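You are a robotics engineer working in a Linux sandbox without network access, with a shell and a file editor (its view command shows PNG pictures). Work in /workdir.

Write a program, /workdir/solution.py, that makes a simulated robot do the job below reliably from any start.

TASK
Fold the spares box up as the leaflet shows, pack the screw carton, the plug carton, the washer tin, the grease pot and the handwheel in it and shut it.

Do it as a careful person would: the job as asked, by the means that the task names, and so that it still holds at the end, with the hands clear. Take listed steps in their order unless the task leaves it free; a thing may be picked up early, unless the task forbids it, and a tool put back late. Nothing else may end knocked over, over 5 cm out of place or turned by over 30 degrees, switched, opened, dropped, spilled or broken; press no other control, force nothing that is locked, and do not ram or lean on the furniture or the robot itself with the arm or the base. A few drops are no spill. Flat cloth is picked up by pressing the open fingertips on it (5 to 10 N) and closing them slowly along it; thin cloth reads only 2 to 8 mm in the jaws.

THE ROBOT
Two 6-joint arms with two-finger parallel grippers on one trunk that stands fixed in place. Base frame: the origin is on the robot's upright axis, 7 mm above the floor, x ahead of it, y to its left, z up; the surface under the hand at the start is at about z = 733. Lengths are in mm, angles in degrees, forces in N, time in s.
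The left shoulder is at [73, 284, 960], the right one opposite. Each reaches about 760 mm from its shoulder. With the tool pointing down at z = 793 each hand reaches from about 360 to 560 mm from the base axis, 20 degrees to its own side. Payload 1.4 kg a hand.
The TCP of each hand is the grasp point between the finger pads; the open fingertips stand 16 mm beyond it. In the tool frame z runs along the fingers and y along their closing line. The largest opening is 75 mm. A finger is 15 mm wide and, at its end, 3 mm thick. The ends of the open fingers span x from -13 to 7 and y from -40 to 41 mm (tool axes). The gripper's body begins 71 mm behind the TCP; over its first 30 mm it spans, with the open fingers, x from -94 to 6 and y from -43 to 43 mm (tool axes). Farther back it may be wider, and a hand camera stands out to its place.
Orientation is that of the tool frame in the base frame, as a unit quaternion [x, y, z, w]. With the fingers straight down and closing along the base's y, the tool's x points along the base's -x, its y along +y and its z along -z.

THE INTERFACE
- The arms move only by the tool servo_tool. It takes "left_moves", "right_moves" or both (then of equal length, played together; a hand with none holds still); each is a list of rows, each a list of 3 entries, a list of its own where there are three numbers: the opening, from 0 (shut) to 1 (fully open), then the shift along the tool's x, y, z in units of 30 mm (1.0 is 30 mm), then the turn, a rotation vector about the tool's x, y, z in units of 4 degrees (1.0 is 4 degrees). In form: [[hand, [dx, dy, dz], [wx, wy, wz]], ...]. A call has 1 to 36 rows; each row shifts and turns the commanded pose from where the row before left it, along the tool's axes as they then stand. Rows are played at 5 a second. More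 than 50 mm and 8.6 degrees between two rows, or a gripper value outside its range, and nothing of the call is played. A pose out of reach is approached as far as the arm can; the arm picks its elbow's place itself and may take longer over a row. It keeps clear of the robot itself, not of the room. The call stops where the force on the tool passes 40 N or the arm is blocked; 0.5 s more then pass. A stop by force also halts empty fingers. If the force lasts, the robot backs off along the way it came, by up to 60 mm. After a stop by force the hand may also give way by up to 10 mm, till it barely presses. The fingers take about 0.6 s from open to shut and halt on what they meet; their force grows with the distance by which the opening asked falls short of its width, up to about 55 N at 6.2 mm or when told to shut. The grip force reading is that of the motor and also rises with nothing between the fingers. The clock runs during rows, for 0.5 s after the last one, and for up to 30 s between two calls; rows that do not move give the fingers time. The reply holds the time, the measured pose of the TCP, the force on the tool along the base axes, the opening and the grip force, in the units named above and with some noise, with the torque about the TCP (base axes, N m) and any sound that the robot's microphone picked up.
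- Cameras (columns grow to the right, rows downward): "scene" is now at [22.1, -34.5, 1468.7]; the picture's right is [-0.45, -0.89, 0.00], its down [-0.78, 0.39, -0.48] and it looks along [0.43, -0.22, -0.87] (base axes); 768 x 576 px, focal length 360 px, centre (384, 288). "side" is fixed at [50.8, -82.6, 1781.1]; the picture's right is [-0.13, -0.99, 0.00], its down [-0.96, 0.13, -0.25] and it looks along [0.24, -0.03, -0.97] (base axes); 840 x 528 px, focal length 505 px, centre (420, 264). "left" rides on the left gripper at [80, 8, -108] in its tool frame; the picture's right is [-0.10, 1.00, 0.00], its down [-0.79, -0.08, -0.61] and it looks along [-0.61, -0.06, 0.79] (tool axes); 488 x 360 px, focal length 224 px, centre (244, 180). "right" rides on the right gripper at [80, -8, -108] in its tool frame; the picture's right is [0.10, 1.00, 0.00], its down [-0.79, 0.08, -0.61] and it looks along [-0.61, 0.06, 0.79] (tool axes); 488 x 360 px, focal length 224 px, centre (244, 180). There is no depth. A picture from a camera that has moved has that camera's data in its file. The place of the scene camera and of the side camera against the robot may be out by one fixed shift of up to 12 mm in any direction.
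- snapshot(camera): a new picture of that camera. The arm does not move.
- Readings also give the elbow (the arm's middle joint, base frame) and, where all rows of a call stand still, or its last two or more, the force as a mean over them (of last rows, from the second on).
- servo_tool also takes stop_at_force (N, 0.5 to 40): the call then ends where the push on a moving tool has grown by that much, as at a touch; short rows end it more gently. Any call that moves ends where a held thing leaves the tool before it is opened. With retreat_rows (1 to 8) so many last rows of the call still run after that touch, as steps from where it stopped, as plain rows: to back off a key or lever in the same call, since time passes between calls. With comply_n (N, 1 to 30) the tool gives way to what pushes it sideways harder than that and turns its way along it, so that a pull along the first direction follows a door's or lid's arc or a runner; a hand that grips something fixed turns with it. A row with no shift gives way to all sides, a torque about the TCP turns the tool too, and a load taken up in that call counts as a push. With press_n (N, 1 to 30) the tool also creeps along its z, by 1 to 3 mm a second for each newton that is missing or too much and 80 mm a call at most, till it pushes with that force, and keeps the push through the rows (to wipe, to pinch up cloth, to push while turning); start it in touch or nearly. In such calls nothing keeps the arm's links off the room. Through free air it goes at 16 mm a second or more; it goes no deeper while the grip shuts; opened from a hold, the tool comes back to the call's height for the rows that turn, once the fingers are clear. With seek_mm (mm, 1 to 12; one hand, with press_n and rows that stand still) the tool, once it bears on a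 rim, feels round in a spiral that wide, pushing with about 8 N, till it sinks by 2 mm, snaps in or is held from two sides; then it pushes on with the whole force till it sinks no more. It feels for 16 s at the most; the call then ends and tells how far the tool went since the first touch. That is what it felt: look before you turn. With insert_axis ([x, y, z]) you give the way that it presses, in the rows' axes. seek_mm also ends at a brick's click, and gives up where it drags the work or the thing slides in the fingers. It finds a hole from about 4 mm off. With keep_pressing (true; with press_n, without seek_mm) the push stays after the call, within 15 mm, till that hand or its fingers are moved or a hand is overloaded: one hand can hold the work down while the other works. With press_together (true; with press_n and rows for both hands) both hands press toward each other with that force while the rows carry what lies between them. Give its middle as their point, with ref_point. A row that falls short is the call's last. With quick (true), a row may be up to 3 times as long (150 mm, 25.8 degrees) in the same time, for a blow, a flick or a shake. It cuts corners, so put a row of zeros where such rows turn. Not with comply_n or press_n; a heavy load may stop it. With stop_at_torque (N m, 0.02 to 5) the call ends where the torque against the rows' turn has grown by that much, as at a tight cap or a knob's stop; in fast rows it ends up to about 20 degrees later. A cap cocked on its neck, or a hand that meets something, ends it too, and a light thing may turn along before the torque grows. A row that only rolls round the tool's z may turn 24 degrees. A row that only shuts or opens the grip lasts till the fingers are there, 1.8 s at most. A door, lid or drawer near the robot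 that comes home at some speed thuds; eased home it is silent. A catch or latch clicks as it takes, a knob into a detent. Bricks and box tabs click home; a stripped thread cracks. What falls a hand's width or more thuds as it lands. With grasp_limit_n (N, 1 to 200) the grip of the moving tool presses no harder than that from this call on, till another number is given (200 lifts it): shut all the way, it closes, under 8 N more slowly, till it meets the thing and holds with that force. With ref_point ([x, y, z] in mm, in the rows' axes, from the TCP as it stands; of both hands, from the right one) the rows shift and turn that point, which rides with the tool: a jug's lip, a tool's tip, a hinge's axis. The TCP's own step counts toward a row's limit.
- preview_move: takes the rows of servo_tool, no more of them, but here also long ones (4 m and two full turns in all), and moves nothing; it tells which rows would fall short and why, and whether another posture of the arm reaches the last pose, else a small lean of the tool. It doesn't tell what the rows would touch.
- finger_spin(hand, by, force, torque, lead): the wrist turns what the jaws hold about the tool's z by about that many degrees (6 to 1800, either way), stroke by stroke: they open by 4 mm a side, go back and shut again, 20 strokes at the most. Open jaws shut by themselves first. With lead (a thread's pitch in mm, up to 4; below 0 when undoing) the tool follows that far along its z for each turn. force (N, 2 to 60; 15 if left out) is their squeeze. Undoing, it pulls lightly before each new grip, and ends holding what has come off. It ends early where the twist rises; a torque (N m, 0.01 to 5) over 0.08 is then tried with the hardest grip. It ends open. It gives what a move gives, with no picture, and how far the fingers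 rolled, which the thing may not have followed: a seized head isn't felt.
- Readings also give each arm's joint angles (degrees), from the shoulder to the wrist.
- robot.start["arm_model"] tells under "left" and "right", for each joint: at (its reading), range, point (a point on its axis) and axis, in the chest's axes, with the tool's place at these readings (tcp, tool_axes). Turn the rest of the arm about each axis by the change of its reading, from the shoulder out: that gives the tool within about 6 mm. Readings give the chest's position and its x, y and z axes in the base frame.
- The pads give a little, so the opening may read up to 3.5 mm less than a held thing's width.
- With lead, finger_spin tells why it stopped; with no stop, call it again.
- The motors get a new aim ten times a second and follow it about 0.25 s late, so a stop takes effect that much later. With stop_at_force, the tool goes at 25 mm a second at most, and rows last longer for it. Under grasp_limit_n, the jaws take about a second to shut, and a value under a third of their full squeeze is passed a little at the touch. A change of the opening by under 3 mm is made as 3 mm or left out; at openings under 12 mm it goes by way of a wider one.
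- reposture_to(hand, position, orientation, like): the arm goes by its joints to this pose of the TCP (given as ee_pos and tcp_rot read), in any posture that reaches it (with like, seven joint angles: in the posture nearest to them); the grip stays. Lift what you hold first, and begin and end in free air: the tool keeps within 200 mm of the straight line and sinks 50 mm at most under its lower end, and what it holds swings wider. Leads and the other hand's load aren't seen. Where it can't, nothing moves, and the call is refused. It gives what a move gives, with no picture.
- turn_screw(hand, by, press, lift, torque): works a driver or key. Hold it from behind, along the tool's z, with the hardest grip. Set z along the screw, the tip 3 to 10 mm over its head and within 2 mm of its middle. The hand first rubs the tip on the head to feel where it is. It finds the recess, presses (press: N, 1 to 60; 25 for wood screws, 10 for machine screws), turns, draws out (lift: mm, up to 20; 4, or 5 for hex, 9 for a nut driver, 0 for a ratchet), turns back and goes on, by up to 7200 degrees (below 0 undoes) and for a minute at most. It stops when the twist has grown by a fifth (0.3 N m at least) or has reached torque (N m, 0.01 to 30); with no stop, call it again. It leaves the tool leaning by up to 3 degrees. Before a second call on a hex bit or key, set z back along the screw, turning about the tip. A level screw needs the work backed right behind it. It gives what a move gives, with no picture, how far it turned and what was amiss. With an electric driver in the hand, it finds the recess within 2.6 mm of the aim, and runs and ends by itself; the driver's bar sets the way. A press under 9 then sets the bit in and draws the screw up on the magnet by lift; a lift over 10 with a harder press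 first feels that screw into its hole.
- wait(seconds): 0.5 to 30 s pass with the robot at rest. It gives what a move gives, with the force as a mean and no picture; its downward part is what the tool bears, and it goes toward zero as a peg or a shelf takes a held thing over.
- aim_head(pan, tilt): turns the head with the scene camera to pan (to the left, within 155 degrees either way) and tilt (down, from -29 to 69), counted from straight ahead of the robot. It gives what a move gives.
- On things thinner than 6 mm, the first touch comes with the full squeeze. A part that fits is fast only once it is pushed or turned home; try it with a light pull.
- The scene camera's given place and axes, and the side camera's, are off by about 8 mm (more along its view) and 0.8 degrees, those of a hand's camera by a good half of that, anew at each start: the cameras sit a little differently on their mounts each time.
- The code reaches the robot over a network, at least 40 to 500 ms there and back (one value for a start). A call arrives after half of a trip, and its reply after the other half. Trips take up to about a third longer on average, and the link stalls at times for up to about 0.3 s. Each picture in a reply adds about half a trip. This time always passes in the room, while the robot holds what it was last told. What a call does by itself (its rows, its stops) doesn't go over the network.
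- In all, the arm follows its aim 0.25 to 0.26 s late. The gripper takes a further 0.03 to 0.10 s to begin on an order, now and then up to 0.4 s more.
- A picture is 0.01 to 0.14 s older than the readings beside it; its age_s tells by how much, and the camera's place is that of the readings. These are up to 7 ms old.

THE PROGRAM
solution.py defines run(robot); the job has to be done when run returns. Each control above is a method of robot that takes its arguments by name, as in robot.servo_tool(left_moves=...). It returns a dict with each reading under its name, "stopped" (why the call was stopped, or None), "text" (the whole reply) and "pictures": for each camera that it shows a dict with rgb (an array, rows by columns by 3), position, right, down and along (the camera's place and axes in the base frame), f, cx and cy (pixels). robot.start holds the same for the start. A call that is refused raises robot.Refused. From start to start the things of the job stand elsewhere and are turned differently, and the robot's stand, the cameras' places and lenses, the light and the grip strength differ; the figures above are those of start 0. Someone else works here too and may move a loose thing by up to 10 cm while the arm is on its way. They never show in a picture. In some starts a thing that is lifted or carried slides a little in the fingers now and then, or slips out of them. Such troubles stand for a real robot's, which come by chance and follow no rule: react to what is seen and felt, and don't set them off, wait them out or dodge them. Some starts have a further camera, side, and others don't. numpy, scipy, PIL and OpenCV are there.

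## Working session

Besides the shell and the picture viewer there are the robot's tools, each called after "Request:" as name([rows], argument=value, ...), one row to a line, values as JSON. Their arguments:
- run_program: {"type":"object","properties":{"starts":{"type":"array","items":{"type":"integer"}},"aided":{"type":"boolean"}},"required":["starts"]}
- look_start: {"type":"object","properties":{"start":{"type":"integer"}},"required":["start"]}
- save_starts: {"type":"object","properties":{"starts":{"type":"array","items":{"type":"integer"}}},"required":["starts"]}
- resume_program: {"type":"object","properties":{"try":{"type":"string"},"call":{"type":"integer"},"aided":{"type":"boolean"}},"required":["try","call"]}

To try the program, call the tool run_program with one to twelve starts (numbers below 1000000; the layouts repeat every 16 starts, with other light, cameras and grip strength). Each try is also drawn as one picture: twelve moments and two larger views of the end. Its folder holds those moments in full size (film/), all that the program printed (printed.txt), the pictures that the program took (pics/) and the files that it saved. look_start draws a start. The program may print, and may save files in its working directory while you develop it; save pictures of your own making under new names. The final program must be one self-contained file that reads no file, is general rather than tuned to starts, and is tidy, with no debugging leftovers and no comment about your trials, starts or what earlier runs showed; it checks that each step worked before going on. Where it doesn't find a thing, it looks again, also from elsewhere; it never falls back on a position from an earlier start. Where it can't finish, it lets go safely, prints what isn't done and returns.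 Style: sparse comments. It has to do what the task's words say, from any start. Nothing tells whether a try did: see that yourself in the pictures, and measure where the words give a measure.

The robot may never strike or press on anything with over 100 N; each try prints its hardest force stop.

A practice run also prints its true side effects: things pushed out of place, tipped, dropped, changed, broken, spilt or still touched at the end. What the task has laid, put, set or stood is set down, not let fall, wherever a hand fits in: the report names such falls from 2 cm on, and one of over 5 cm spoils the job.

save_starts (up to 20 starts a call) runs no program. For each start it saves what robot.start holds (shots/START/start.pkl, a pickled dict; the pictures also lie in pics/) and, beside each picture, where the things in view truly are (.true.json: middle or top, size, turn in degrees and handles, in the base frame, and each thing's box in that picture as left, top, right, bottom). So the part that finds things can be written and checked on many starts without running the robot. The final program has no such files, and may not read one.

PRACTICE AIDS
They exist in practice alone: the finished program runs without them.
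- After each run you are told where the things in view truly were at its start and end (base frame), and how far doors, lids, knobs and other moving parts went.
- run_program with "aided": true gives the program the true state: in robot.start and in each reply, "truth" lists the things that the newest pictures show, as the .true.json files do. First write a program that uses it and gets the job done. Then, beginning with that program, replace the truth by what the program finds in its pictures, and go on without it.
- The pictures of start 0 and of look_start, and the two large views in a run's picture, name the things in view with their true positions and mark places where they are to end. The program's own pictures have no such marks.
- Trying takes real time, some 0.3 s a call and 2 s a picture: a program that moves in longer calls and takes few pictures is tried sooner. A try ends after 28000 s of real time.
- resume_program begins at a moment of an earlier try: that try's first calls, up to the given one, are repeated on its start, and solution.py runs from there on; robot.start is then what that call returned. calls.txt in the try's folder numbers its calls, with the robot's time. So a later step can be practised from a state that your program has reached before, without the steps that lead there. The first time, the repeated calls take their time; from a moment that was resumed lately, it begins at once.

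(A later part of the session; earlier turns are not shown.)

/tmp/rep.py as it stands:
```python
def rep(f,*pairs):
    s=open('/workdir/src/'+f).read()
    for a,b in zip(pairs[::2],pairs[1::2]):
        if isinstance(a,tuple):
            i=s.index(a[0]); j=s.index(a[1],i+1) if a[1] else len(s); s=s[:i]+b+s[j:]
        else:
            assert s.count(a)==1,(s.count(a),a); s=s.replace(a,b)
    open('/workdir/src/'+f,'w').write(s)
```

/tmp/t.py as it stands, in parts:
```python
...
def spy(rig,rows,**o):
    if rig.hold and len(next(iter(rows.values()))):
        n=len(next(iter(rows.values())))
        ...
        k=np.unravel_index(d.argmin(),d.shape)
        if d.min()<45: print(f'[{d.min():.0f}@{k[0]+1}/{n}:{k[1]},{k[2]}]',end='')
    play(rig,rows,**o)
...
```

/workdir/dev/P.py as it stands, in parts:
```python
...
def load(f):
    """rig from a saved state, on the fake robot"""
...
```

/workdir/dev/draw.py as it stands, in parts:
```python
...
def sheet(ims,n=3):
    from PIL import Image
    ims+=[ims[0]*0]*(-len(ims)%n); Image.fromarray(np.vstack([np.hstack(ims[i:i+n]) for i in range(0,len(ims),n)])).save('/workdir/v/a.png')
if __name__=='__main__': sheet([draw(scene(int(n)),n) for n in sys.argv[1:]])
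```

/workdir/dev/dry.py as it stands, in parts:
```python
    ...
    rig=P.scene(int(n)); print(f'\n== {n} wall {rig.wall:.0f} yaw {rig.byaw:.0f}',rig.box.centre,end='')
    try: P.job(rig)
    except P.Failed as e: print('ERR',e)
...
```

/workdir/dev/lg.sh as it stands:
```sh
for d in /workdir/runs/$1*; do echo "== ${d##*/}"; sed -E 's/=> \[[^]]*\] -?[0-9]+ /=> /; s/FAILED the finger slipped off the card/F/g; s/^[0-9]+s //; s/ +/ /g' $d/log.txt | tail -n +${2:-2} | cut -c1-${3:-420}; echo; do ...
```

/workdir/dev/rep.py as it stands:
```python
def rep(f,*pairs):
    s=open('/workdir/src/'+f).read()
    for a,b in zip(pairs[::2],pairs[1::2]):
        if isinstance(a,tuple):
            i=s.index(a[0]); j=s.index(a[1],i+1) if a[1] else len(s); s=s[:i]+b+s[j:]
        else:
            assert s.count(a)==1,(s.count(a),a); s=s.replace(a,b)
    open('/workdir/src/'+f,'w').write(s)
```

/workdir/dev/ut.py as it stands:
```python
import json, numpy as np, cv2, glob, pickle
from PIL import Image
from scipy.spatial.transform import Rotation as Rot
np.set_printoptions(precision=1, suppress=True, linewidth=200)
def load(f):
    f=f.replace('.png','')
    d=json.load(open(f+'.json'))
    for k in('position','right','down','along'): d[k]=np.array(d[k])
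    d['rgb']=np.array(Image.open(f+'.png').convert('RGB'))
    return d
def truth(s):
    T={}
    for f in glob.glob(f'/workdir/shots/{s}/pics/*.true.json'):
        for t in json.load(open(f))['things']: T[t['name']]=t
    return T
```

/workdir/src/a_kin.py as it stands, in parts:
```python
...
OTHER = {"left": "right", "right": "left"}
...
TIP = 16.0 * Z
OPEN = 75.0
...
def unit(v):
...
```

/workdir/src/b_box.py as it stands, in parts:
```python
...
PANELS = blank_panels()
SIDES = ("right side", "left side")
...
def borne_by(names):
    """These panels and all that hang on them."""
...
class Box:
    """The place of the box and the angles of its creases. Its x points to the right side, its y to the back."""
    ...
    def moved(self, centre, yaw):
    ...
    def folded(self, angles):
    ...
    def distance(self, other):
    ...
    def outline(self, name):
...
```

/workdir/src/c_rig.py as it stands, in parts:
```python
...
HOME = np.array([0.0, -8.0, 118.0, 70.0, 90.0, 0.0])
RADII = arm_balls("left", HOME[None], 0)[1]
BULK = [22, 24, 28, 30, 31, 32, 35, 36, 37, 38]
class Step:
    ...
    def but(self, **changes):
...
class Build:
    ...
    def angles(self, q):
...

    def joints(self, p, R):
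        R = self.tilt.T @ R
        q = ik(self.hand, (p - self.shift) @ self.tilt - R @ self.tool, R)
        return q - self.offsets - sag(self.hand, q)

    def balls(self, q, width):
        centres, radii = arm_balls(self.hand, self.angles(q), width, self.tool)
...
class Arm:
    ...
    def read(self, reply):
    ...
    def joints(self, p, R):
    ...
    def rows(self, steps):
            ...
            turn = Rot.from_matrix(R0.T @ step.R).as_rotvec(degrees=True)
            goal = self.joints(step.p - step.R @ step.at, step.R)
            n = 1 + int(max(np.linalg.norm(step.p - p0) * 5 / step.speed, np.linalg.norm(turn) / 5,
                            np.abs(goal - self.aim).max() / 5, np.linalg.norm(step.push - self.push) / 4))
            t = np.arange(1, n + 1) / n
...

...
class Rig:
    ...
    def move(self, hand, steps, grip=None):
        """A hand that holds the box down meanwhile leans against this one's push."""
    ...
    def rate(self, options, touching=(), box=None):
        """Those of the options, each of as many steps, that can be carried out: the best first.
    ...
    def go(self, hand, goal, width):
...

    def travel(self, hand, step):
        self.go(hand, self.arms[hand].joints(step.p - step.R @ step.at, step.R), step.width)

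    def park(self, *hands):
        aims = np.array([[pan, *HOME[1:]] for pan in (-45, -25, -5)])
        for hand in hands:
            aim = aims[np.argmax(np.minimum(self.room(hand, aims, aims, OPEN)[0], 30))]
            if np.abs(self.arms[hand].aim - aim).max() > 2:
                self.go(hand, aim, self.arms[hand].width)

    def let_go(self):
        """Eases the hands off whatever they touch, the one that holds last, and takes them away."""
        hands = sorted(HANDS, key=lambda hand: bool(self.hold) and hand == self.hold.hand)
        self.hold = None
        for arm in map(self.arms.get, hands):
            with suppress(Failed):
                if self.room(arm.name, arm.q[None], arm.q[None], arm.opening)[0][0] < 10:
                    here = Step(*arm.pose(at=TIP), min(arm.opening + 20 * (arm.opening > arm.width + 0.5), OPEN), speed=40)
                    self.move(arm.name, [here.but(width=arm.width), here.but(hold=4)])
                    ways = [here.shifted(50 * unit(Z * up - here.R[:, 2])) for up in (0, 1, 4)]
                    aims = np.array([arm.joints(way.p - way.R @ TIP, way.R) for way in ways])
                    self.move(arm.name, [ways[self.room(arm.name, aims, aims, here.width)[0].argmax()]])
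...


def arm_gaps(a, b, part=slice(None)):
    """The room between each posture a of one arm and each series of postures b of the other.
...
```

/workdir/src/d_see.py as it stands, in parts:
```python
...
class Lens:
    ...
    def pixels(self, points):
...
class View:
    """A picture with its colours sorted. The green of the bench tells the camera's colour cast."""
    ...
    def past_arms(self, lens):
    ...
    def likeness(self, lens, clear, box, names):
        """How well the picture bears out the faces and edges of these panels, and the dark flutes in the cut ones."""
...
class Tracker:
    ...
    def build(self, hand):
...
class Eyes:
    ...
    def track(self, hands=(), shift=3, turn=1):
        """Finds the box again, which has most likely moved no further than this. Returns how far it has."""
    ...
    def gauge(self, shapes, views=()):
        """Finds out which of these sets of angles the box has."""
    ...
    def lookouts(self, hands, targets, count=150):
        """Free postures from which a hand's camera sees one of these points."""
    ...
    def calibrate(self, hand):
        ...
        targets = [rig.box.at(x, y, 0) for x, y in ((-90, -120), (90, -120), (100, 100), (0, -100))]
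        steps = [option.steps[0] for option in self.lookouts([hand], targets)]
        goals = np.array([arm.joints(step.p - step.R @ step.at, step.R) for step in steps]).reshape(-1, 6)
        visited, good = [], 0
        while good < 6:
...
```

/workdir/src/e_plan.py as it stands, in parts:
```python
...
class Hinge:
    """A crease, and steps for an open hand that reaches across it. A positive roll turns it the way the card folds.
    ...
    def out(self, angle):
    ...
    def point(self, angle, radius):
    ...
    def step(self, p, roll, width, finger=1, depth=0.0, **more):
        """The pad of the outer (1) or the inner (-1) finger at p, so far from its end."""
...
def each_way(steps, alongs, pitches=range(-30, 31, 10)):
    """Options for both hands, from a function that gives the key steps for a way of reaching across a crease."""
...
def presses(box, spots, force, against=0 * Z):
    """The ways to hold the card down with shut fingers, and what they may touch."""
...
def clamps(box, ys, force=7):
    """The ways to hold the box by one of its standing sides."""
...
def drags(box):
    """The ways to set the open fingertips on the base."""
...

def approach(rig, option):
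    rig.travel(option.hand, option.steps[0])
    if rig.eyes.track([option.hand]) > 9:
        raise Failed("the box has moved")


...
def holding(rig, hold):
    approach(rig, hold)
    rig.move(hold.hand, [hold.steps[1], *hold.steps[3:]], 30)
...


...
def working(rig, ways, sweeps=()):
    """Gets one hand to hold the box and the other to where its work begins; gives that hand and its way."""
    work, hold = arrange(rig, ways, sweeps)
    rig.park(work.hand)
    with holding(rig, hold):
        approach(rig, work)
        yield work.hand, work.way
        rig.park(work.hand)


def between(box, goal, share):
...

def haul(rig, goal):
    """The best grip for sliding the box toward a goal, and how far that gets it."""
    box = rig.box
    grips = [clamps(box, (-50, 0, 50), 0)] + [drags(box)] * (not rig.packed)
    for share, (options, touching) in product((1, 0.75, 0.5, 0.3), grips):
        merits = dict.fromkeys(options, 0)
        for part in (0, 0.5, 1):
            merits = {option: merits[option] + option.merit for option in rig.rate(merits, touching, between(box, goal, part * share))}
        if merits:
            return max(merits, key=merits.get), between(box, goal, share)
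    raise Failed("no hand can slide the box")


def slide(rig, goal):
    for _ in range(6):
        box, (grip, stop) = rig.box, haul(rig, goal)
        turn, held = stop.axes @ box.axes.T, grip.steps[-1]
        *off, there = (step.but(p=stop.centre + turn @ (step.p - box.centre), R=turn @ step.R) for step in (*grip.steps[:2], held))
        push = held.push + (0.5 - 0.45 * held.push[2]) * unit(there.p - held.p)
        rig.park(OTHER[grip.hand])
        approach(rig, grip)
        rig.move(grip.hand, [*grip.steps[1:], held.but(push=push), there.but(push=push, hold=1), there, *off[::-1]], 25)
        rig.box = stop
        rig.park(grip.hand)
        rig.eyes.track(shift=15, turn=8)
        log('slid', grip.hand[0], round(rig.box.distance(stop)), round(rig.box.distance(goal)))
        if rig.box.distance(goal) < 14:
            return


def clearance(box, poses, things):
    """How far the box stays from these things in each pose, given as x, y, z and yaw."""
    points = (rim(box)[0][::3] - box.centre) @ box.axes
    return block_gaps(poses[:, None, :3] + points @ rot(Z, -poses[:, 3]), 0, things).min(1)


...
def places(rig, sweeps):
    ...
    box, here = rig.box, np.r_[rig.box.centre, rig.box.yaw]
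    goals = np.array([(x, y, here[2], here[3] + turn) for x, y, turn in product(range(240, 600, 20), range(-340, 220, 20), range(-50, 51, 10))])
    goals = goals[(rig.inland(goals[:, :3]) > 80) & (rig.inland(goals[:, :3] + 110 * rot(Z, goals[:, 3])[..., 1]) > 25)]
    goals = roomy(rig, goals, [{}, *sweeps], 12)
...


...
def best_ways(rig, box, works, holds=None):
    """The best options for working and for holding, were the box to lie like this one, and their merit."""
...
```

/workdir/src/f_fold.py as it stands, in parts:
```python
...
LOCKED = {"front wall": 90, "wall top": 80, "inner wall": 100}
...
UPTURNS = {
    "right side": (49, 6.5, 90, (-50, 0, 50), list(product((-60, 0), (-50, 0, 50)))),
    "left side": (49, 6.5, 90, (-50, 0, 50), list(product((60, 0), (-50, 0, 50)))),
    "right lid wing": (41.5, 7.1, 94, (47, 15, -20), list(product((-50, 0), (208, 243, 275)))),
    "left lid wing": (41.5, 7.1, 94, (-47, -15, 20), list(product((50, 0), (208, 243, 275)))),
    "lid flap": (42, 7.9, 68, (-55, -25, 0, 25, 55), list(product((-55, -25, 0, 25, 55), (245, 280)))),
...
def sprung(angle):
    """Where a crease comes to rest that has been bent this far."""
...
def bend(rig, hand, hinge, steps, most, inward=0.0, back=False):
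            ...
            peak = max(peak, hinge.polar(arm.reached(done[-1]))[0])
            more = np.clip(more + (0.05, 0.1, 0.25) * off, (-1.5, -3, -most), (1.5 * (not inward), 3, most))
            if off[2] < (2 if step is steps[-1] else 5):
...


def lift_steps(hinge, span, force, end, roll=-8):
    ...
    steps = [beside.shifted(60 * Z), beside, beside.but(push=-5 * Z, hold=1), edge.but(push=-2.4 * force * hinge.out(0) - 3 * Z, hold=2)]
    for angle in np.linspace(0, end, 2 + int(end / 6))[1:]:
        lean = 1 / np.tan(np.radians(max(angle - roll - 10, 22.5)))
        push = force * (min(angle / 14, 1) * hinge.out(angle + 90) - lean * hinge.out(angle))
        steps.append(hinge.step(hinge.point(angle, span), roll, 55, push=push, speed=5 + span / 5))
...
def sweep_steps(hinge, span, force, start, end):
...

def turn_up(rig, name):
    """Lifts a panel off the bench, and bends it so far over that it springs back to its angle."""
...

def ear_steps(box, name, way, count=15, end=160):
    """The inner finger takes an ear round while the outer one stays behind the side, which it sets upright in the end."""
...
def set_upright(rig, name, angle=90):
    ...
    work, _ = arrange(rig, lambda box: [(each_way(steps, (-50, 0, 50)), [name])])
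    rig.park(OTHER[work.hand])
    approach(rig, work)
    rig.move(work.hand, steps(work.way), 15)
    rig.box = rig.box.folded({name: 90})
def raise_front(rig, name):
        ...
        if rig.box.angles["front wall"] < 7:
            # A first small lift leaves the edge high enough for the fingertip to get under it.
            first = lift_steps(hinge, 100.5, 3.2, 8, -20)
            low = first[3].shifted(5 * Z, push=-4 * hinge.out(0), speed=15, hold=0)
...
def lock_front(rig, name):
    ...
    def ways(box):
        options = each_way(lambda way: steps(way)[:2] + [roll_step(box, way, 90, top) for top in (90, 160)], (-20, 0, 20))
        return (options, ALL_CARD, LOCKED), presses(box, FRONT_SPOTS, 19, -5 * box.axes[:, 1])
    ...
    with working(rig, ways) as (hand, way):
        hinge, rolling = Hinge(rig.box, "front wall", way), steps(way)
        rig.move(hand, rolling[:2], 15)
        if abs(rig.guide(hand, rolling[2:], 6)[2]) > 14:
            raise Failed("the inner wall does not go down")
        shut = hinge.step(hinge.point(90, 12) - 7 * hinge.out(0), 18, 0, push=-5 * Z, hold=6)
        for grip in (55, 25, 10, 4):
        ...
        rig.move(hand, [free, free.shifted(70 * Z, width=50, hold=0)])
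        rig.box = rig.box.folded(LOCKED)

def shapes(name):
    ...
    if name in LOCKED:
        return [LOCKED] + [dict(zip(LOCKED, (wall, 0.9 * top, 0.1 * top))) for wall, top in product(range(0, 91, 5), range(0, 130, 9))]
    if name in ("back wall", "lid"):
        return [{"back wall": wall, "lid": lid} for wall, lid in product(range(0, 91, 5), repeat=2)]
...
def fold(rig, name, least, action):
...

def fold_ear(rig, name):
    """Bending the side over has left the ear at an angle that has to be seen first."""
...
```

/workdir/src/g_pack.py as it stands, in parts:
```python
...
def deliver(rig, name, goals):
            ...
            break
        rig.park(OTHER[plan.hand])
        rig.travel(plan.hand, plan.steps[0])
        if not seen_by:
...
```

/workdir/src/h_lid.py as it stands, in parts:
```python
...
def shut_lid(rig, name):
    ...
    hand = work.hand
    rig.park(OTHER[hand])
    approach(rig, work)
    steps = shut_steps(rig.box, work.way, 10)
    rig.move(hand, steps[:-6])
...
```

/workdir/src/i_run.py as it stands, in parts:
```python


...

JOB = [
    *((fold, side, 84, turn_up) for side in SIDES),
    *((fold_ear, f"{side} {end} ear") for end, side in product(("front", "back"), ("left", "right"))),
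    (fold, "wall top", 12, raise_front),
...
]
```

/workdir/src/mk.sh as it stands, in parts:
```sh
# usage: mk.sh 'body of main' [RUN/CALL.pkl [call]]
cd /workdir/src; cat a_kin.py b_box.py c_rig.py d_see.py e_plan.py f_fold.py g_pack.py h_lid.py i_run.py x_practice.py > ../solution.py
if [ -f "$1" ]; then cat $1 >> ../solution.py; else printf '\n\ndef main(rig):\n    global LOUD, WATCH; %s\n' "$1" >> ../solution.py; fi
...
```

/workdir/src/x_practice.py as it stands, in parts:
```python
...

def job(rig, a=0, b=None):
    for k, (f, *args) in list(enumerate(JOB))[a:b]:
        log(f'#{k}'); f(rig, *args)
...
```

```bash
cd /workdir/dev; sed -n '703,728p;755,785p' ../runs/093_start5/calls.txt | awk '{printf "%s:%s:%s ", $1,$2,substr($4,1,4)}'; echo; sed -i "s/if d.min()<45: print(f'\[/if 1: print(f'[c{rig.robot.n+1} /; s/^for f,j in .*/for f,j in (('093_start5\/702',7),('093_start5\/754',7)):/" /tmp/t.py; python3 /tmp/t.py; ls ../runs/093_start5/pics | tail -60 | grep png | tr '\n' ' '
```

```text
703:1291.8:serv 704:1292.9:wait 705:1292.9:snap 706:1294.1:wait 707:1294.1:snap 708:1303.5:serv 709:1305.8:serv 710:1306.8:wait 711:1306.9:snap 712:1308.0:wait 713:1308.1:snap 714:1317.3:serv 715:1320.3:serv 716:1325.2:serv 717:1330.0:serv 718:1330.8:repo 719:1331.9:wait 720:1331.9:snap 721:1335.3:serv 722:1336.4:wait 723:1336.4:snap 724:1339.7:serv 725:1345.9:serv 726:1347.0:wait 727:1347.1:snap 728:1353.3:serv 755:1428.2:serv 756:1429.3:wait 757:1429.3:snap 758:1430.5:wait 759:1430.5:snap 760:1439.7:serv 761:1442.0:serv 762:1443.1:wait 763:1443.1:snap 764:1444.3:wait 765:1444.3:snap 766:1453.5:serv 767:1456.8:serv 768:1461.7:serv 769:1462.7:wait 770:1462.8:snap 771:1464.0:wait 772:1464.0:snap 773:1465.2:serv 774:1470.2:serv 775:1470.9:repo 776:1472.0:wait 777:1472.1:snap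 778:1475.5:serv 779:1476.5:wait 780:1476.6:snap 781:1479.8:serv 782:1486.3:serv 783:1487.3:wait 784:1487.4:snap 785:1493.9:serv 

 093_start5/702 plan-24 l (20, 1, 10) 55,50 plan-4 l (0, -1, -10)  plan-6 l (0, 1, 0)  plan-24 l (20, 1, 10) 55,50 [c710 48@1/18:1,39][c711 95@7/7:50,38][c712 92@2/2:35,41][c713 88@1/1:35,41][c714 88@1/1:0,24][c715 83@1/1:0,24][c716 81@1/1:0,24][c717 68@3/3:35,41][c718 56@3/3:35,41][c719 50@3/3:35,41][c720 51@1/8:35,41]74.9 [c721 54@1/7:35,41]74.9 [c722 54@1/7:35,41]74.9 [c723 54@1/7:35,41]74.9 [c724 55@1/12:35,41][c725 47@16/17:1,39]
 093_start5/754 plan-30 l (-20, 1, 0) 25,50 plan-4 l (0, -1, -10)  plan-8 l (0, 1, 0)  plan-30 l (-20, 1, 0) 25,50 [c762 67@1/16:1,39][c763 90@7/7:50,38][c764 86@2/2:0,24][c765 82@1/1:0,24][c766 81@1/1:0,24][c767 77@1/1:0,24][c768 72@2/2:0,24][c769 69@3/3:35,41][c770 57@3/3:35,41][c771 45@3/3:35,38][c772 45@1/8:35,38]74.9 [c773 46@1/7:35,38]74.9 [c774 46@1/7:35,38]74.9 [c775 46@1/7:35,38]74.9 [c776 49@9/12:35,41][c777 56@15/15:1,39]748_scene.png 750_left.png 757_scene.png 760_left.png 764_right.png 768_scene.png 770_left.png 774_scene.png 776_left.png 783_scene.png 786_left.png 790_right.png 794_scene.png 796_left.png 800_scene.png 802_left.png 807_scene.png 809_right.png 814_scene.png 817_left.png 821_right.png 825_scene.png 827_left.png 831_scene.png 833_left.png 838_scene.png 840_right.png 845_scene.png 848_left.png 852_right.png 
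```

```bash
cd /workdir/dev; sed -i "s/if rig.hold and len/if len/; s/if 1: print(f'\[c/if d.min()<50: print(*[rows[h][k[0]][0].round() if h in rows else rig.arms[h].told.round() for h in HANDS],f'[c/; s/,end='')/)/" /tmp/t.py; python3 /tmp/t.py | cut -c1-200
```

```text
 093_start5/702 plan-24 l (20, 1, 10) 55,50 plan-4 l (0, -1, -10)  plan-6 l (0, 1, 0)  plan-24 l (20, 1, 10) 55,50 [ -5.  -9. 118.  70.  90.  -0.] [ 74.  59.  58.  27. 107. -21.] [c708 -13@21/21:22,37
[ -5.  -9. 118.  70.  90.  -0.] [ 71.  76.  37.  31. 105. -23.] [c709 -21@12/17:9,37]
[ -3.  -6. 115.  69.  90.   1.] [ 71.  84.  41.  42.  99. -21.] [c710 48@1/18:1,39]
[ 20.  26. 123.  15.  95.  68.] [ 71.  84.  41.  43. 100. -21.] [c719 50@3/3:35,41]
74.9 74.9 74.9 74.9 [ -3.  -6. 116.  68.  90.   6.] [ 71.  84.  41.  42.  99. -21.] [c725 47@16/17:1,39]
[ -5.  -9. 118.  70.  90.  -0.] [ 72.  68.  47.  28. 106. -22.] [c726 -26@9/17:15,37]

 093_start5/754 plan-30 l (-20, 1, 0) 25,50 plan-4 l (0, -1, -10)  plan-8 l (0, 1, 0)  plan-30 l (-20, 1, 0) 25,50 [ -5.  -9. 118.  70.  90.  -0.] [ 71.  49.  72.  25. 107. -19.] [c760 10@19/20:22,37]
[ -5.  -9. 118.  70.  90.  -0.] [ 72.  67.  55.  22. 105. -22.] [c761 -5@12/17:7,37]
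[ 21.  27. 123.  17.  86.  69.] [ 72.  75.  60.  34. 101. -20.] [c771 45@3/3:35,38]
[ 21.  27. 125.  12.  85.  69.] [ 72.  75.  60.  33. 100. -20.] [c772 45@1/8:35,38]
74.9 [ 21.  27. 128.   8.  84.  69.] [ 72.  75.  60.  32. 100. -20.] [c773 46@1/7:35,38]
74.9 [ 21.  27. 128.   8.  84.  69.] [ 72.  75.  60.  32. 100. -20.] [c774 46@1/7:35,38]
74.9 [ 21.  27. 128.   8.  84.  69.] [ 72.  75.  60.  32. 100. -20.] [c775 46@1/7:35,38]
74.9 [ 21.  18. 123.  17.  82.  70.] [ 72.  75.  60.  32. 100. -20.] [c776 49@9/12:35,41]
[ -5.  -9. 118.  70.  90.  -0.] [ 72.  67.  55.  22. 105. -22.] [c778 -7@5/17:7,37]
```

```bash
cd /workdir/dev; cat > /tmp/e2.py <<'EOF'
from rep import rep
rep('c_rig.py',
'RADII = arm_balls','PARKS = np.array([(pan, *bent, 90.0, 0.0) for bent in (HOME[1:4], (-30, 115, 80)) for pan in (-45, -25, -65, -85, -5)])\nRADII = arm_balls',
'''    def joints(self, p, R):
        return self.build.joints(p, R)
''','''    def joints(self, p, R):
        return self.build.joints(p, R)

    def postures(self, steps):
        return np.reshape([self.joints(step.p - step.R @ step.at, step.R) for step in steps], (-1, 6))
''',
'''            goal = self.joints(step.p - step.R @ step.at, step.R)
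''','',
'np.abs(goal - self.aim).max() / 5','np.abs(self.postures([step]) - self.aim).max() / 5',
('    def travel','    def let_go'),'''    def travel(self, hand, step):
        self.go(hand, self.arms[hand].postures([step])[0], step.width)

    def park(self, *hands, clear_of=None):
        for hand in hands:
            room, balls = self.room(hand, PARKS, PARKS, OPEN)
            if clear_of is not None:
                room = np.minimum(room, arm_gaps(balls, clear_of[None])[:, 0] / 3)
            aim = PARKS[np.minimum(room, 20).argmax()]
            if np.abs(self.arms[hand].aim - aim).max() > 2:
                self.go(hand, aim, self.arms[hand].width)

    def make_way(self, hand, steps):
        """Parks the other arm clear of these steps."""
        aims = self.arms[hand].postures(steps)
        self.park(OTHER[hand], clear_of=self.room(hand, aims, aims, OPEN)[1])

''',
'aims = np.array([arm.joints(way.p - way.R @ TIP, way.R) for way in ways])','aims = arm.postures(ways)')
rep('d_see.py','''        steps = [option.steps[0] for option in self.lookouts([hand], targets)]
        goals = np.array([arm.joints(step.p - step.R @ step.at, step.R) for step in steps]).reshape(-1, 6)
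''','''        goals = arm.postures([option.steps[0] for option in self.lookouts([hand], targets)])
''')
rep('e_plan.py',
'''def approach(rig, option):
    rig.travel(option.hand, option.steps[0])
    if rig.eyes.track([option.hand]) > 9:
''','''def approach(rig, hand, steps):
    if not rig.hold:
        rig.make_way(hand, steps)
    rig.travel(hand, steps[0])
    if rig.eyes.track([hand]) > 9:
''',
'approach(rig, hold)','approach(rig, hold.hand, hold.steps)',
'''    rig.park(work.hand)
    with holding(rig, hold):
        approach(rig, work)
        yield work.hand, work.way
        rig.park(work.hand)
''','''    with holding(rig, hold):
        approach(rig, work.hand, work.steps)
        yield work.hand, work.way
        rig.make_way(hold.hand, hold.steps)
''',
('def haul','def clearance'),'''def haul(rig, goal):
    """The best grip for sliding the box toward a goal, and how far that gets it. Only a grip on a side can turn it."""
    box, shifted = rig.box, goal.moved(goal.centre, rig.box.yaw)
    grips = [(*clamps(box, (-50, 0, 50), 0), goal)]
    if not rig.packed and box.distance(shifted) > 12:
        grips.append((*drags(box), shifted))
    for share, (options, touching, end) in product((1, 0.75, 0.5, 0.3), grips):
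        merits = dict.fromkeys(options, 0)
        for part in (0, 0.5, 1):
            merits = {option: merits[option] + option.merit for option in rig.rate(merits, touching, between(box, end, part * share))}
        if merits:
            return max(merits, key=merits.get), between(box, end, share)
    return None, box


def slide(rig, goal):
    for _ in range(5):
        box, (grip, stop) = rig.box, haul(rig, goal)
        if not grip:
            return
        turn, held = stop.axes @ box.axes.T, grip.steps[-1]
        *off, there = (step.but(p=stop.centre + turn @ (step.p - box.centre), R=turn @ step.R) for step in (*grip.steps[:2], held))
        push = held.push + (0.5 - 0.45 * held.push[2]) * unit(there.p - held.p)
        steps = [*grip.steps, held.but(push=push), there.but(push=push, hold=1), there, *off[::-1]]
        approach(rig, grip.hand, steps)
        rig.move(grip.hand, steps[1:], 25)
        rig.box = stop
        rig.park(grip.hand)
        rig.eyes.track(shift=15, turn=8)
        log('slid', grip.hand[0], round(rig.box.distance(stop)), round(rig.box.distance(goal)))
        if rig.box.distance(goal) < 14:
            return


''',
'''    goals = np.array([(x, y, here[2], here[3] + turn) for x, y, turn in product(range(240, 600, 20), range(-340, 220, 20), range(-50, 51, 10))])
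''','''    turns, pitch = (range(-50, 51, 10), 20) if max(map(box.angles.get, SIDES)) > 70 else ([0], 10)
    goals = np.array([(x, y, here[2], here[3] + turn) for x, y, turn in product(range(240, 600, pitch), range(-340, 220, pitch), turns)])
''')
rep('f_fold.py',
'more = np.clip(more + (0.05, 0.1, 0.25) * off, (-1.5, -3, -most), (1.5 * (not inward), 3, most))',
'more = np.clip(more + (0.05, 0.1 * bool(inward), 0.25) * off, (-1.5, -3, -most), (1.5 * (not inward), 3, most))',
'''    for angle in np.linspace(0, end, 2 + int(end / 6))[1:]:
        lean = 1 / np.tan(np.radians(max(angle - roll - 10, 22.5)))
        push = force * (min(angle / 14, 1)''','''    for angle in np.linspace(0, end, 2 + int(end / 6))[1:]:
        lean = 1 / np.tan(np.radians(max(angle - roll - 10, 22.5)))
        push = force * (min(angle / 14, 1.1)''',
('def turn_up','def ear_steps'),'''def upturn_ways(name, box):
    span, force, goal, alongs, spots = UPTURNS[name]

    def key_steps(way):
        hinge = Hinge(box, name, way)
        *sweep, last = sweep_steps(hinge, span, force, 25, 14 + goal / 0.63)[:2:-3][::-1]
        lift = lift_steps(hinge, span, force, 25)
        return [*lift[:4], lift[-1], *sweep, last.but(push=2 * last.push)]

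    return [each_way(key_steps, alongs)], presses(box, spots, 19, 1.4 * force * Hinge(box, name).out(0))


def turn_up(rig, name):
    """Lifts a panel off the bench, and bends it so far over that it springs back to its angle."""
    span, force, goal = UPTURNS[name][:3]
    beyond = 14 + goal / 0.63
    with working(rig, partial(upturn_ways, name), [{name: 60}, {name: 90}]) as (hand, way):
        for tries in range(6):
            hinge, start = Hinge(rig.box, name, way), rig.box.angles[name]
            if start >= 12:
                steps, first = sweep_steps(hinge, span, force, start, beyond), 4
            elif tries:
                steps, first = lift_steps(hinge, span, force, 45), 6
            else:
                # A first small lift leaves the edge high enough for the fingertip to get under it.
                steps, first = lift_steps(hinge, span, force, 25), -1
            rig.move(hand, steps[:first])
            rest = max(start, sprung(bend(rig, hand, hinge, steps[first:], force * (1.2 + (start >= 12)), back=True)))
            beside = hinge.step(hinge.point(rest, span) + 12 * hinge.out(0), -8, 55)
            rig.move(hand, [beside, beside.shifted(40 * Z)])
            rig.box = rig.box.folded({name: rest})
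            if rest > 12:
                rig.eyes.gauge(shapes(name))
            short = goal - rig.box.angles[name]
            if short < 2.5 or start >= 12 and beyond > 174:
                break
            beyond = min(beyond + short * (start >= 12), 176)


''',
'''    rig.park(OTHER[work.hand])
    approach(rig, work)
''','''    approach(rig, work.hand, work.steps)
''',
'''            # A first small lift leaves the edge high enough for the fingertip to get under it.
            first = lift''','''            first = lift''',
'product(range(0, 91, 5), range(0, 130, 9))','product(range(0, 71, 5), range(0, 130, 9))',
'''def fold_ear''','''def fold_sides(rig):
    for name in sorted(SIDES, key=lambda name: -best_ways(rig, rig.box, *upturn_ways(name, rig.box))[2]):
        fold(rig, name, 84, turn_up)


def fold_ear''')
rep('g_pack.py','        rig.park(OTHER[plan.hand])\n','        rig.make_way(plan.hand, plan.steps)\n')
rep('h_lid.py','''    rig.park(OTHER[hand])
    approach(rig, work)
''','''    approach(rig, hand, work.steps)
''')
rep('i_run.py','    *((fold, side, 84, turn_up) for side in SIDES),\n','    (fold_sides,),\n')
rep('x_practice.py',"def job(rig, a=0, b=None):","def job(rig, a=0, b=None):\n    # 0 sides, 1-4 ears, 5 raise, 6 lock, 7 pack, 8 flap, 9-10 wings, 11 hoist, 12 crease, 13 shut")
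EOF
python3 /tmp/e2.py; cat g3.py; sed -i 's/try: P.job(rig)/try: P.job(rig,0,int(P.os.environ.get("TO",99)))/' dry.py; TO=1 sh dall.sh 0 1 3 7 8 9 10 13
```

```text
exec(open('../src/a_kin.py').read())
import pickle,re,collections
np.set_printoptions(precision=0,suppress=True,linewidth=200)
L=pickle.load(open('../runs/024_start12/guard2.pkl','rb'))
C=collections.defaultdict(list)
for h,q,t in L:
    m=re.search(r'\(row (\d+): ([^;]*); short by ([\d.]+) mm and ([\d.]+)',t)
    C[m[2][:40] if m else None].append((h,q,m and (m[3],m[4])))
for k,v in C.items():
    print(k,len(v))
    if k and 'body' in k:
        for h,q,s in sorted(v,key=lambda a:a[1][1])[:40]: 
            if float(s[0])<60: print('  ',h[0],q,s)
print('ok, leaning back'); 
for h,q,s in sorted(C[None],key=lambda a:a[1][1])[:14]: print('  ',h[0],q)
def near(h,q):
    c,r=arm_balls(h,q[None],75); c=c[0,:40]; r=r[:40]; d=c-(60,300*SIDE[h],0); g=np.hypot(np.hypot(d[:,0],d[:,1]),np.maximum(d[:,2]-960,0))-r; i=g.argmin(); return round(g[i]),c[i],i
print('---')
for k,v in C.items():
    if k and 'body' in k:
        for h,q,s in v: print(s,near(h,q))
print(near('right',np.array([-45,-25,135,70,90,0.])))
print(sorted([near(h,q) for h,q,s in C[None]],key=lambda a:a[0])[:8])
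 == 0 wall 686 yaw -2  rs >380,130,-4 -41l  ls >380,160,-44 -29l  END end calls 77 time 178.4 

 == 1 wall 656 yaw 40  ls -26r  rs >340,40,50 aside carton -16 aside carton -18 -33l  END end calls 71 time 147.0 

 == 3 wall 684 yaw 40  rs >310,140,67 -16l  ls >360,180,47 -34r  END end calls 75 time 158.8 

 == 7 wall 663 yaw 47  ls >360,160,42 -26r  rs >340,120,52 -36l  END end calls 75 time 165.8 

 == 8 wall 625 yaw 50  ls >390,110,49 aside carton -16 aside tin -19 aside pot -25 -17r  rs >360,120,59 -57l  END end calls 75 time 160.6 

 == 9 wall 590 yaw 46  ls >360,40,56 aside carton -16 aside carton -59 -12r  rs -44l  END end calls 71 time 143.8 

 == 10 wall 584 yaw 46  ls >350,70,45 aside tin -18 -20r  rs >340,60,45 -47l  END end calls 77 time 169.4 

 == 13 wall 584 yaw 51  ls >370,60,55 aside carton -18 aside handwheel -14 -13r  rs >360,20,55 -35l  END end calls 75 time 162.4 
```

```bash
cd /workdir/dev; cat > gg.py <<'EOF'
import P,glob,sys
from P import *
def loadg(f):
    names,T,(c,yaw,ang),vs=pickle.load(open(f,'rb')); views=[];lenses=[]
    for cam,pic,cast,l,arms in vs:
        v=View(cam,pic,cast); v.arms=arms; views.append(v); lenses.append(Lens(**l))
    return names,T,Box(c,yaw,ang),views,lenses
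def scan(f):
    names,T,box,views,lenses=loadg(f); moving=borne_by(names); clears=[v.past_arms(l) for v,l in zip(views,lenses)]
    @cache
    def score(a):
        s=box.folded(dict(zip(names,a))); return sum(v.likeness(l,c,s,moving) for v,l,c in zip(views,lenses,clears))
    best=[tuple(s[n] for n in names) for s in shapes(names[-1])]
    for step in (2,1,1): best=[near for a in sorted(set(best),key=score)[-5:] for near in product(*((x-step,x,x+step) for x in a))]
    return names,[T.get(n,np.nan) for n in names],max(best,key=score)
def show(fs,out='/workdir/v/a.png',size=330):
    rows=[]
    for f in fs:
        names,T,box,views,lenses=loadg(f); ims=[]; tb=box.folded({n:T[n] for n in PANELS if n in T})
        for v,l in zip(views,lenses):
            px=np.vstack([l.pixels(tb.outline(n)) for n in borne_by(names)]); c=(px.max(0)+px.min(0))/2; k=size/(min(np.ptp(px,axis=0).max(),480)+30)
            M=np.array([[k,0,size/2-k*c[0]],[0,k,size/2-k*c[1]]]); im=cv2.warpAffine(np.uint8(np.clip(v.picture['rgb']*1.5,0,255)),M,(size,size),flags=cv2.INTER_CUBIC)
            for b,col in ((box,(255,0,0)),(tb,(0,255,255))):
                for n in borne_by(names):
                    for p in l.pixels(b.outline(n))*k+M[:,2]: cv2.circle(im,tuple(map(int,p)),2,col,-1)
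            ims.append(im)
        rows.append(np.hstack(ims+[0*ims[0]]*(3-len(ims))))
    cv2.imwrite(out,np.vstack(rows)[...,::-1])
if __name__=='__main__':
    for pat in sys.argv[1:]:
        for f in sorted(glob.glob(f'/workdir/runs/{pat}*/g*.pkl'),key=lambda f:(f.split('/')[-2],int(f.split('/g')[-1][:-4]))):
            n,t,b=scan(f); e=np.abs(np.subtract(t,b)).max()
            print(*((f.split('start')[1][:-4],short(n[-1]),np.round(t),b,';') if e>3.5 else (f'{e:.0f}',)),end=' ')
EOF
python3 gg.py 093_start12 093_start5; python3 -c "
import gg,glob
print(sorted(glob.glob('/workdir/runs/093_start12/g*.pkl'))[:9])"
```

```text
12/g75 rs [9.] (4,) ; 3 1 2 2 12/g174 ls [7.] (-3,) ; 12/g191 ls [24.] (19,) ; 12/g216 ls [86.] (91,) ; 12/g229 ls [86.] (81,) ; 1 1 0 1 1 2 1 1 1 2 12/g574 iw [52. 29.  2.] (56, 15.2, 5.8) ; 3 12/g695 iw [90. 80. 99.] (91, 76, 98) ; 12/g747 iw [90. 81. 98.] (91, 77, 96) ; 12/g801 iw [90. 82. 97.] (90, 78, 96) ; 12/g853 iw [90. 82. 97.] (91, 78, 96) ; 12/g908 iw [90. 83. 96.] (91, 77, 97) ; 2 1 0 1 1 0 1 1 5/g254 ls [88.] (93,) ; 2 1 1 1 1 2 1 2 5/g499 rbe [80.] (76,) ; 5/g563 iw [51.  5.  1.] (51, 1.0, 4.0) ; 5/g576 iw [51.  5.  1.] (48, 12.1, -0.09999999999999998) ; 1 5/g702 iw [90. 81. 98.] (90, 83, 102) ; 5/g728 iw [90. 81. 98.] (90, 84, 104) ; 5/g754 iw [90. 81. 98.] (90, 84, 104) ; 3 5/g816 iw [90. 81. 98.] (90, 83, 102) ; ['/workdir/runs/093_start12/g116.pkl', '/workdir/runs/093_start12/g135.pkl', '/workdir/runs/093_start12/g148.pkl', '/workdir/runs/093_start12/g174.pkl', '/workdir/runs/093_start12/g191.pkl', '/workdir/runs/093_start12/g216.pkl', '/workdir/runs/093_start12/g229.pkl', '/workdir/runs/093_start12/g271.pkl', '/workdir/runs/093_start12/g284.pkl']
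```

```bash
cd /workdir/dev; python3 -c "
import gg
gg.show(['/workdir/runs/093_start'+f+'.pkl' for f in ('12/g229','12/g216','12/g574')])"
```

```text
(no output)
```

View /workdir/v/a.png

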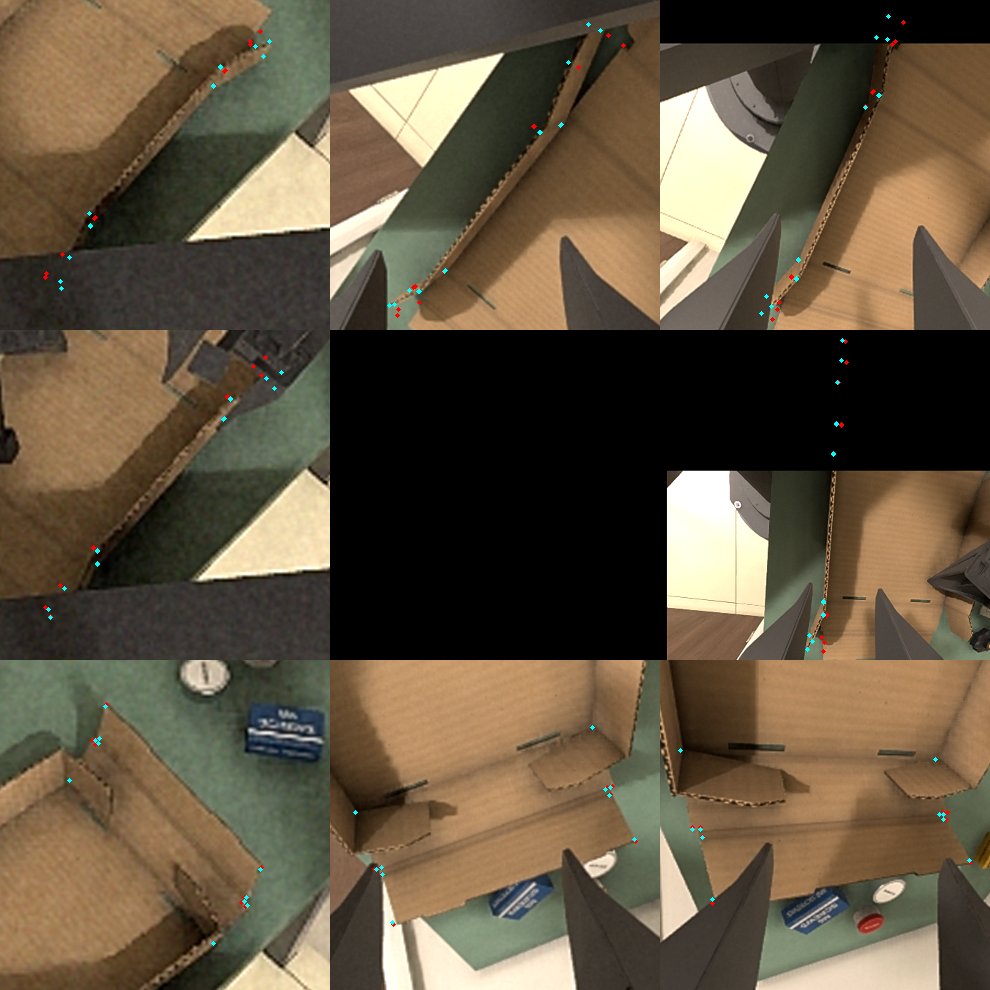

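```bash
cd /workdir/dev; cat > /tmp/e3.py <<'EOF'
from rep import rep
rep('f_fold.py',
'''    if name in ("back wall", "lid"):''','''    if name in SIDES:
        ears = borne_by([name]) - {name}
        return [{**dict.fromkeys(ears, ear), name: angle} for angle in range(0, 104, 3) for ear in range(0, -50 if angle > 78 else -1, -8)]
    if name in ("back wall", "lid"):''',
('\n\ndef fold_ear',None),'',
('        shut = hinge.step(hinge.point(90, 12)','        rig.box = rig.box.folded(LOCKED)'),
'''        for roll, height in ((18, 12), (24, 9), (14, 9), (20, 14)):
            shut = hinge.step(hinge.point(90, height) - 7 * hinge.out(0), roll, 0, push=-5 * Z, hold=6)
            free = shut.shifted(10 * Z, width=40, push=0 * Z, hold=4)
            for grip in (55, 25, 10, 4):
                rig.move(hand, [shut], grip)
                log(rig.arms[hand].opening)
            rig.move(hand, [free])
            if "click" in rig.heard:
                break
        rig.move(hand, [free.shifted(70 * Z, width=50, hold=0)])
''',
'''        hinge, rolling = Hinge(rig.box, "front wall", way), steps(way)
''','''        hinge, rolling, rig.heard = Hinge(rig.box, "front wall", way), steps(way), ""
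''',
'for top in (90, 160)], (-20, 0, 20))','for top in (90, 160)], (-20, 0, 20), range(-20, 21, 10))')
rep('i_run.py','(fold_ear, f"{side} {end} ear")','(fold, f"{side} {end} ear", 72, turn_in)')
s=open('/workdir/dev/gg.py').read().replace("moving=borne_by(names); clears","names=list(shapes(names[-1])[0]); moving=borne_by(names); clears"); open('/workdir/dev/gg.py','w').write(s)
EOF
python3 /tmp/e3.py; tail -8 ../src/f_fold.py; python3 gg.py 093_start12 093_start5 091_start5 | sed 's/[^;]* iw [^;]*;//g'; cd ../src; sh mk.sh "rig.box = rig.box.folded(LOCKED); job(rig, 7, 13); WATCH=('back wall','lid','lid flap'); job(rig, 13)" 093_start12/640
```

```text
        if rig.box.angles[name] >= least:
            return
    raise Failed(f"the {name} could not be folded: {trouble}")


def fold_sides(rig):
    for name in sorted(SIDES, key=lambda name: -best_ways(rig, rig.box, *upturn_ways(name, rig.box))[2]):
        fold(rig, name, 84, turn_up)
12/g75 rs [0. 0. 9.] (1, -1, 4) ; 3 2 3 12/g148 rs [-32. -32.  90.] (-36, -31, 89) ; 12/g174 ls [0. 0. 7.] (2, 0, -3) ; 12/g191 ls [ 0.  0. 24.] (4, -3, 19) ; 12/g216 ls [  0. -17.  86.] (-20, -22, 91) ; 2 2 1 2 1 1 2 5/g232 ls [ 0. -5. 82.] (-4, -7, 81) ; 5/g254 ls [  0. -21.  88.] (-20, -24, 93) ; 2 1 1 1 1 2 1 2 5/g499 rbe [80.] (76,) ; 5/g75 rs [-0.  0.  6.] (0, 3, 2) ; 3 1 2 2 1 2 3 5/g268 ls [ -6. -12.  86.] (-18, -12, 93) ; 2 2 1 1 1 2 
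```

Request:
resume_program(try="093_start12", call=640, aided=true)

```text
start 12: the program ran to its end; ended at 2200 s after 491 calls; force stops 0; side effects: none; picture: runs/101_start12/film.png
truly, at the start (base frame, mm): spares box middle [340.0, 34.0, 742.0], turned 44.0 degrees; screw carton middle [490.0, -228.0, 752.0], turned -105.0 degrees; spares box inside top [339.0, 35.0, 744.0], turned 44.0 degrees; plug carton middle [673.0, -34.0, 752.0], turned -43.0 degrees; washer tin middle [559.0, -162.0, 751.0], turned 178.0 degrees; grease pot middle [594.0, -225.0, 753.0], turned -139.0 degrees; handwheel middle [603.0, 69.0, 753.0], turned 52.0 degrees; spares box back wall middle [259.0, 117.0, 742.0], turned to -0.0 degrees (shut 90.0, open 0.0); spares box left front ear middle [332.0, -138.0, 742.0], turned to -0.0 degrees (shut 90.0, open 0.0); spares box right side middle [430.0, 122.0, 742.0], turned to 0.0 degrees (shut 90.0, open 0.0); spares box right back ear middle [349.0, 205.0, 742.0], turned to 0.0 degrees (shut 90.0, open 0.0); leaflet middle [459.0, 287.0, 888.0], turned -51.0 degrees; spares box left side middle [250.0, -54.0, 742.0], turned to 0.0 degrees (shut 90.0, open 0.0); spares box left back ear middle [169.0, 29.0, 742.0], turned to 0.0 degrees (shut 90.0, open 0.0); spares box front wall middle [421.0, -49.0, 742.0], turned to -0.0 degrees (shut 90.0, open 0.0); spares box lid middle [181.0, 196.0, 742.0], turned to 0.0 degrees (shut 90.0, open 0.0)
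truly, at the end (base frame, mm): spares box middle [496.0, -144.0, 742.0], turned 14.0 degrees; screw carton middle [451.0, -184.0, 755.0], turned -76.0 degrees; spares box inside top [496.0, -142.0, 744.0], turned 14.0 degrees; plug carton middle [547.0, -161.0, 755.0], turned -76.0 degrees; washer tin middle [428.0, -116.0, 754.0], turned -110.0 degrees; grease pot middle [488.0, -88.0, 756.0], turned -96.0 degrees; handwheel middle [556.0, -84.0, 756.0], turned 38.0 degrees; leaflet middle [459.0, 287.0, 888.0], turned -51.0 degrees; spares box left front ear middle [447.0, -247.0, 767.0], turned to 89.6 degrees (shut 90.0, open 0.0); spares box left side middle [397.0, -168.0, 767.0], turned to 89.6 degrees (shut 90.0, open 0.0); spares box wall top middle [517.0, -230.0, 792.0], turned to 79.4 degrees (shut 90.0, open 0.0); spares box left lid wing middle [367.0, -24.0, 860.0], turned to 89.1 degrees (shut 90.0, open 0.0); spares box inner wall middle [516.0, -226.0, 768.0], turned to 99.6 degrees (shut 90.0, open 0.0); spares box front wall middle [518.0, -233.0, 767.0], turned to 89.5 degrees (shut 90.0, open 0.0); spares box left back ear middle [402.0, -74.0, 767.0], turned to 85.7 degrees (shut 90.0, open 0.0); spares box lid flap middle [452.0, 35.0, 947.0], turned to 54.3 degrees (shut 90.0, open 0.0)
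truly, parts that move: spares box back wall turns from 90 (shut) to 0 (open) degrees: -0 at the start, -0.2 to 90.5 on the way, 30.8 at the end; spares box left front ear turns from 90 (shut) to 0 (open) degrees: -0 at the start, -34.7 to 153.6 on the way, 89.6 at the end; spares box right side turns from 90 (shut) to 0 (open) degrees: 0 at the start, 0 to 152.2 on the way, 90.7 at the end; spares box right back ear turns from 90 (shut) to 0 (open) degrees: 0 at the start, -47.5 to 157.8 on the way, 109.1 at the end; spares box left side turns from 90 (shut) to 0 (open) degrees: 0 at the start, 0 to 148.3 on the way, 89.6 at the end; spares box left back ear turns from 90 (shut) to 0 (open) degrees: 0 at the start, -34.7 to 160.1 on the way, 85.7 at the end; spares box front wall turns from 90 (shut) to 0 (open) degrees: -0 at the start, -1.8 to 92.5 on the way, 89.5 at the end; spares box lid turns from 90 (shut) to 0 (open) degrees: 0 at the start, -1.1 to 84.1 on the way, 32.8 at the end
```

```bash
cd /workdir; sh dev/lg.sh 101 2 600
```

```text
== 101_start12
<p@640> plan-4 r | screw carton lookr 1 held lift 8.0 | washer tin lookr 2 held lift 6.0 | grease pot lookr 2 held lift 3.0 | handwheel lookr 3 held draw 221.0 lookr 3 held lift 6.0 | plug carton lookr 7 held draw 210.0 lookr 4 held lift 2.0 #8 
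<lf@720> place -150->-45 540,-200,42 slid r 4 4 plan-40 l (0, -1, 20) -25,245 slip 0 [ 95.9 26.7 -113.6] F g 38/35/36 => lf38/36 lfe90/81 
<lf@758> plan-45 l (-55, -1, 20) 25,245 peak125,-4N g 65/63/65 peak132,-4N g 72/73/72 g 72/68/69 => lf72/69 lfe90/81 #9 
<rlw@812> plan-23 l (47, -1, -10) -50,275 peak36,-1N g 18/17/17 peak169,-3N g 91/90/91 peak170,-4N g 95/93/94 g 95/94/95 => lfe90/80 rlw95/95 #10 
<llw@883> place -150->-33 560,-100,62 slid r 5 5 plan-33 r (20, 1, -10) 50,208 peak24,3N peak46,-3N g 24/22/22 peak168,-4N g 89/95/95 g 89/90/89 => llw89/89 lfe90/80 #11 
<bw@960> plan-25 l (40, -1, 20) 0,-35 g 17/20/20,-1/-6/-5 => bw17/20 l-1/-5 lf60/70 lfe90/80 #12 
<l@987> place -129->-49 440,-80,21 slid r 4 4 plan-43 l -15,-45 g 34/35/35,6/4/4 => l6/4 lf60/70 lfe90/81 
END <end@1024> #13 
<l@1024> plan-17 r (30, -1, -30) <near@1032> 
 [None, 74.0, 62.9] off [1. 2. 2.] P [-0. 1. -0.] [430.0, -78.0] 
 [None, 77.9, 70.5] off [-0. 2. -1.] P [ 0. 1. -0.] [430.0, -76.0] 
 [None, 79.7, 71.3] off [ 1. -2. 0.] P [-0. 1. -0.] [424.0, -64.0] 
 [None, 84.1, 64.7] off [ 0. -3. -5.] P [ 0. 0. -6.] [424.0, -63.0] 
 [None, 82.6, 60.4] off [ -1. -13. -4.] P [ 0. -4. -6.] [424.0, -63.0] 
 [None, 80.7, 60.4] off [-14. -8. -17.] P [-2. -6. -6.] [443.0, -70.0] g 44/48/51,46/42/47 => bw44/51 l46/47 lf60/70 lfe90/80 
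<l@1082> plan-15 r (0, -1, -30) LOST 100 0.063 <near@1088> 
 [69.6, 58.0, 72.0] off [-22. -27. -29.] P [-6. -4. -6.] [468.0, -100.0] 
 [72.9, 57.3, 77.3] off [-17. -13. -29.] P [-8. -3. -6.] [468.0, -100.0] 
 [74.0, 57.0, 81.0] off [-16. -4. -32.] P [-8. -3. -6.] [468.0, -100.0] 
 [74.5, 57.4, 80.7] off [-15. -4. -41.] P [-8. -3. -6.] [468.0, -100.0] 
 [73.6, 57.7, 80.6] off [-15. -18. -38.] P [-8. -3. -6.] [467.0, -100.0] 
 [70.8, 58.1, 80.3] off [-17. -36. -46.] P [-8. -3. -6.] [467.0, -99.0] GLOST 0 g 31/92/92,33/89/89 => bw31/92 l33/89 lf54/70 lfe90/80 
END <end@1131> 
```

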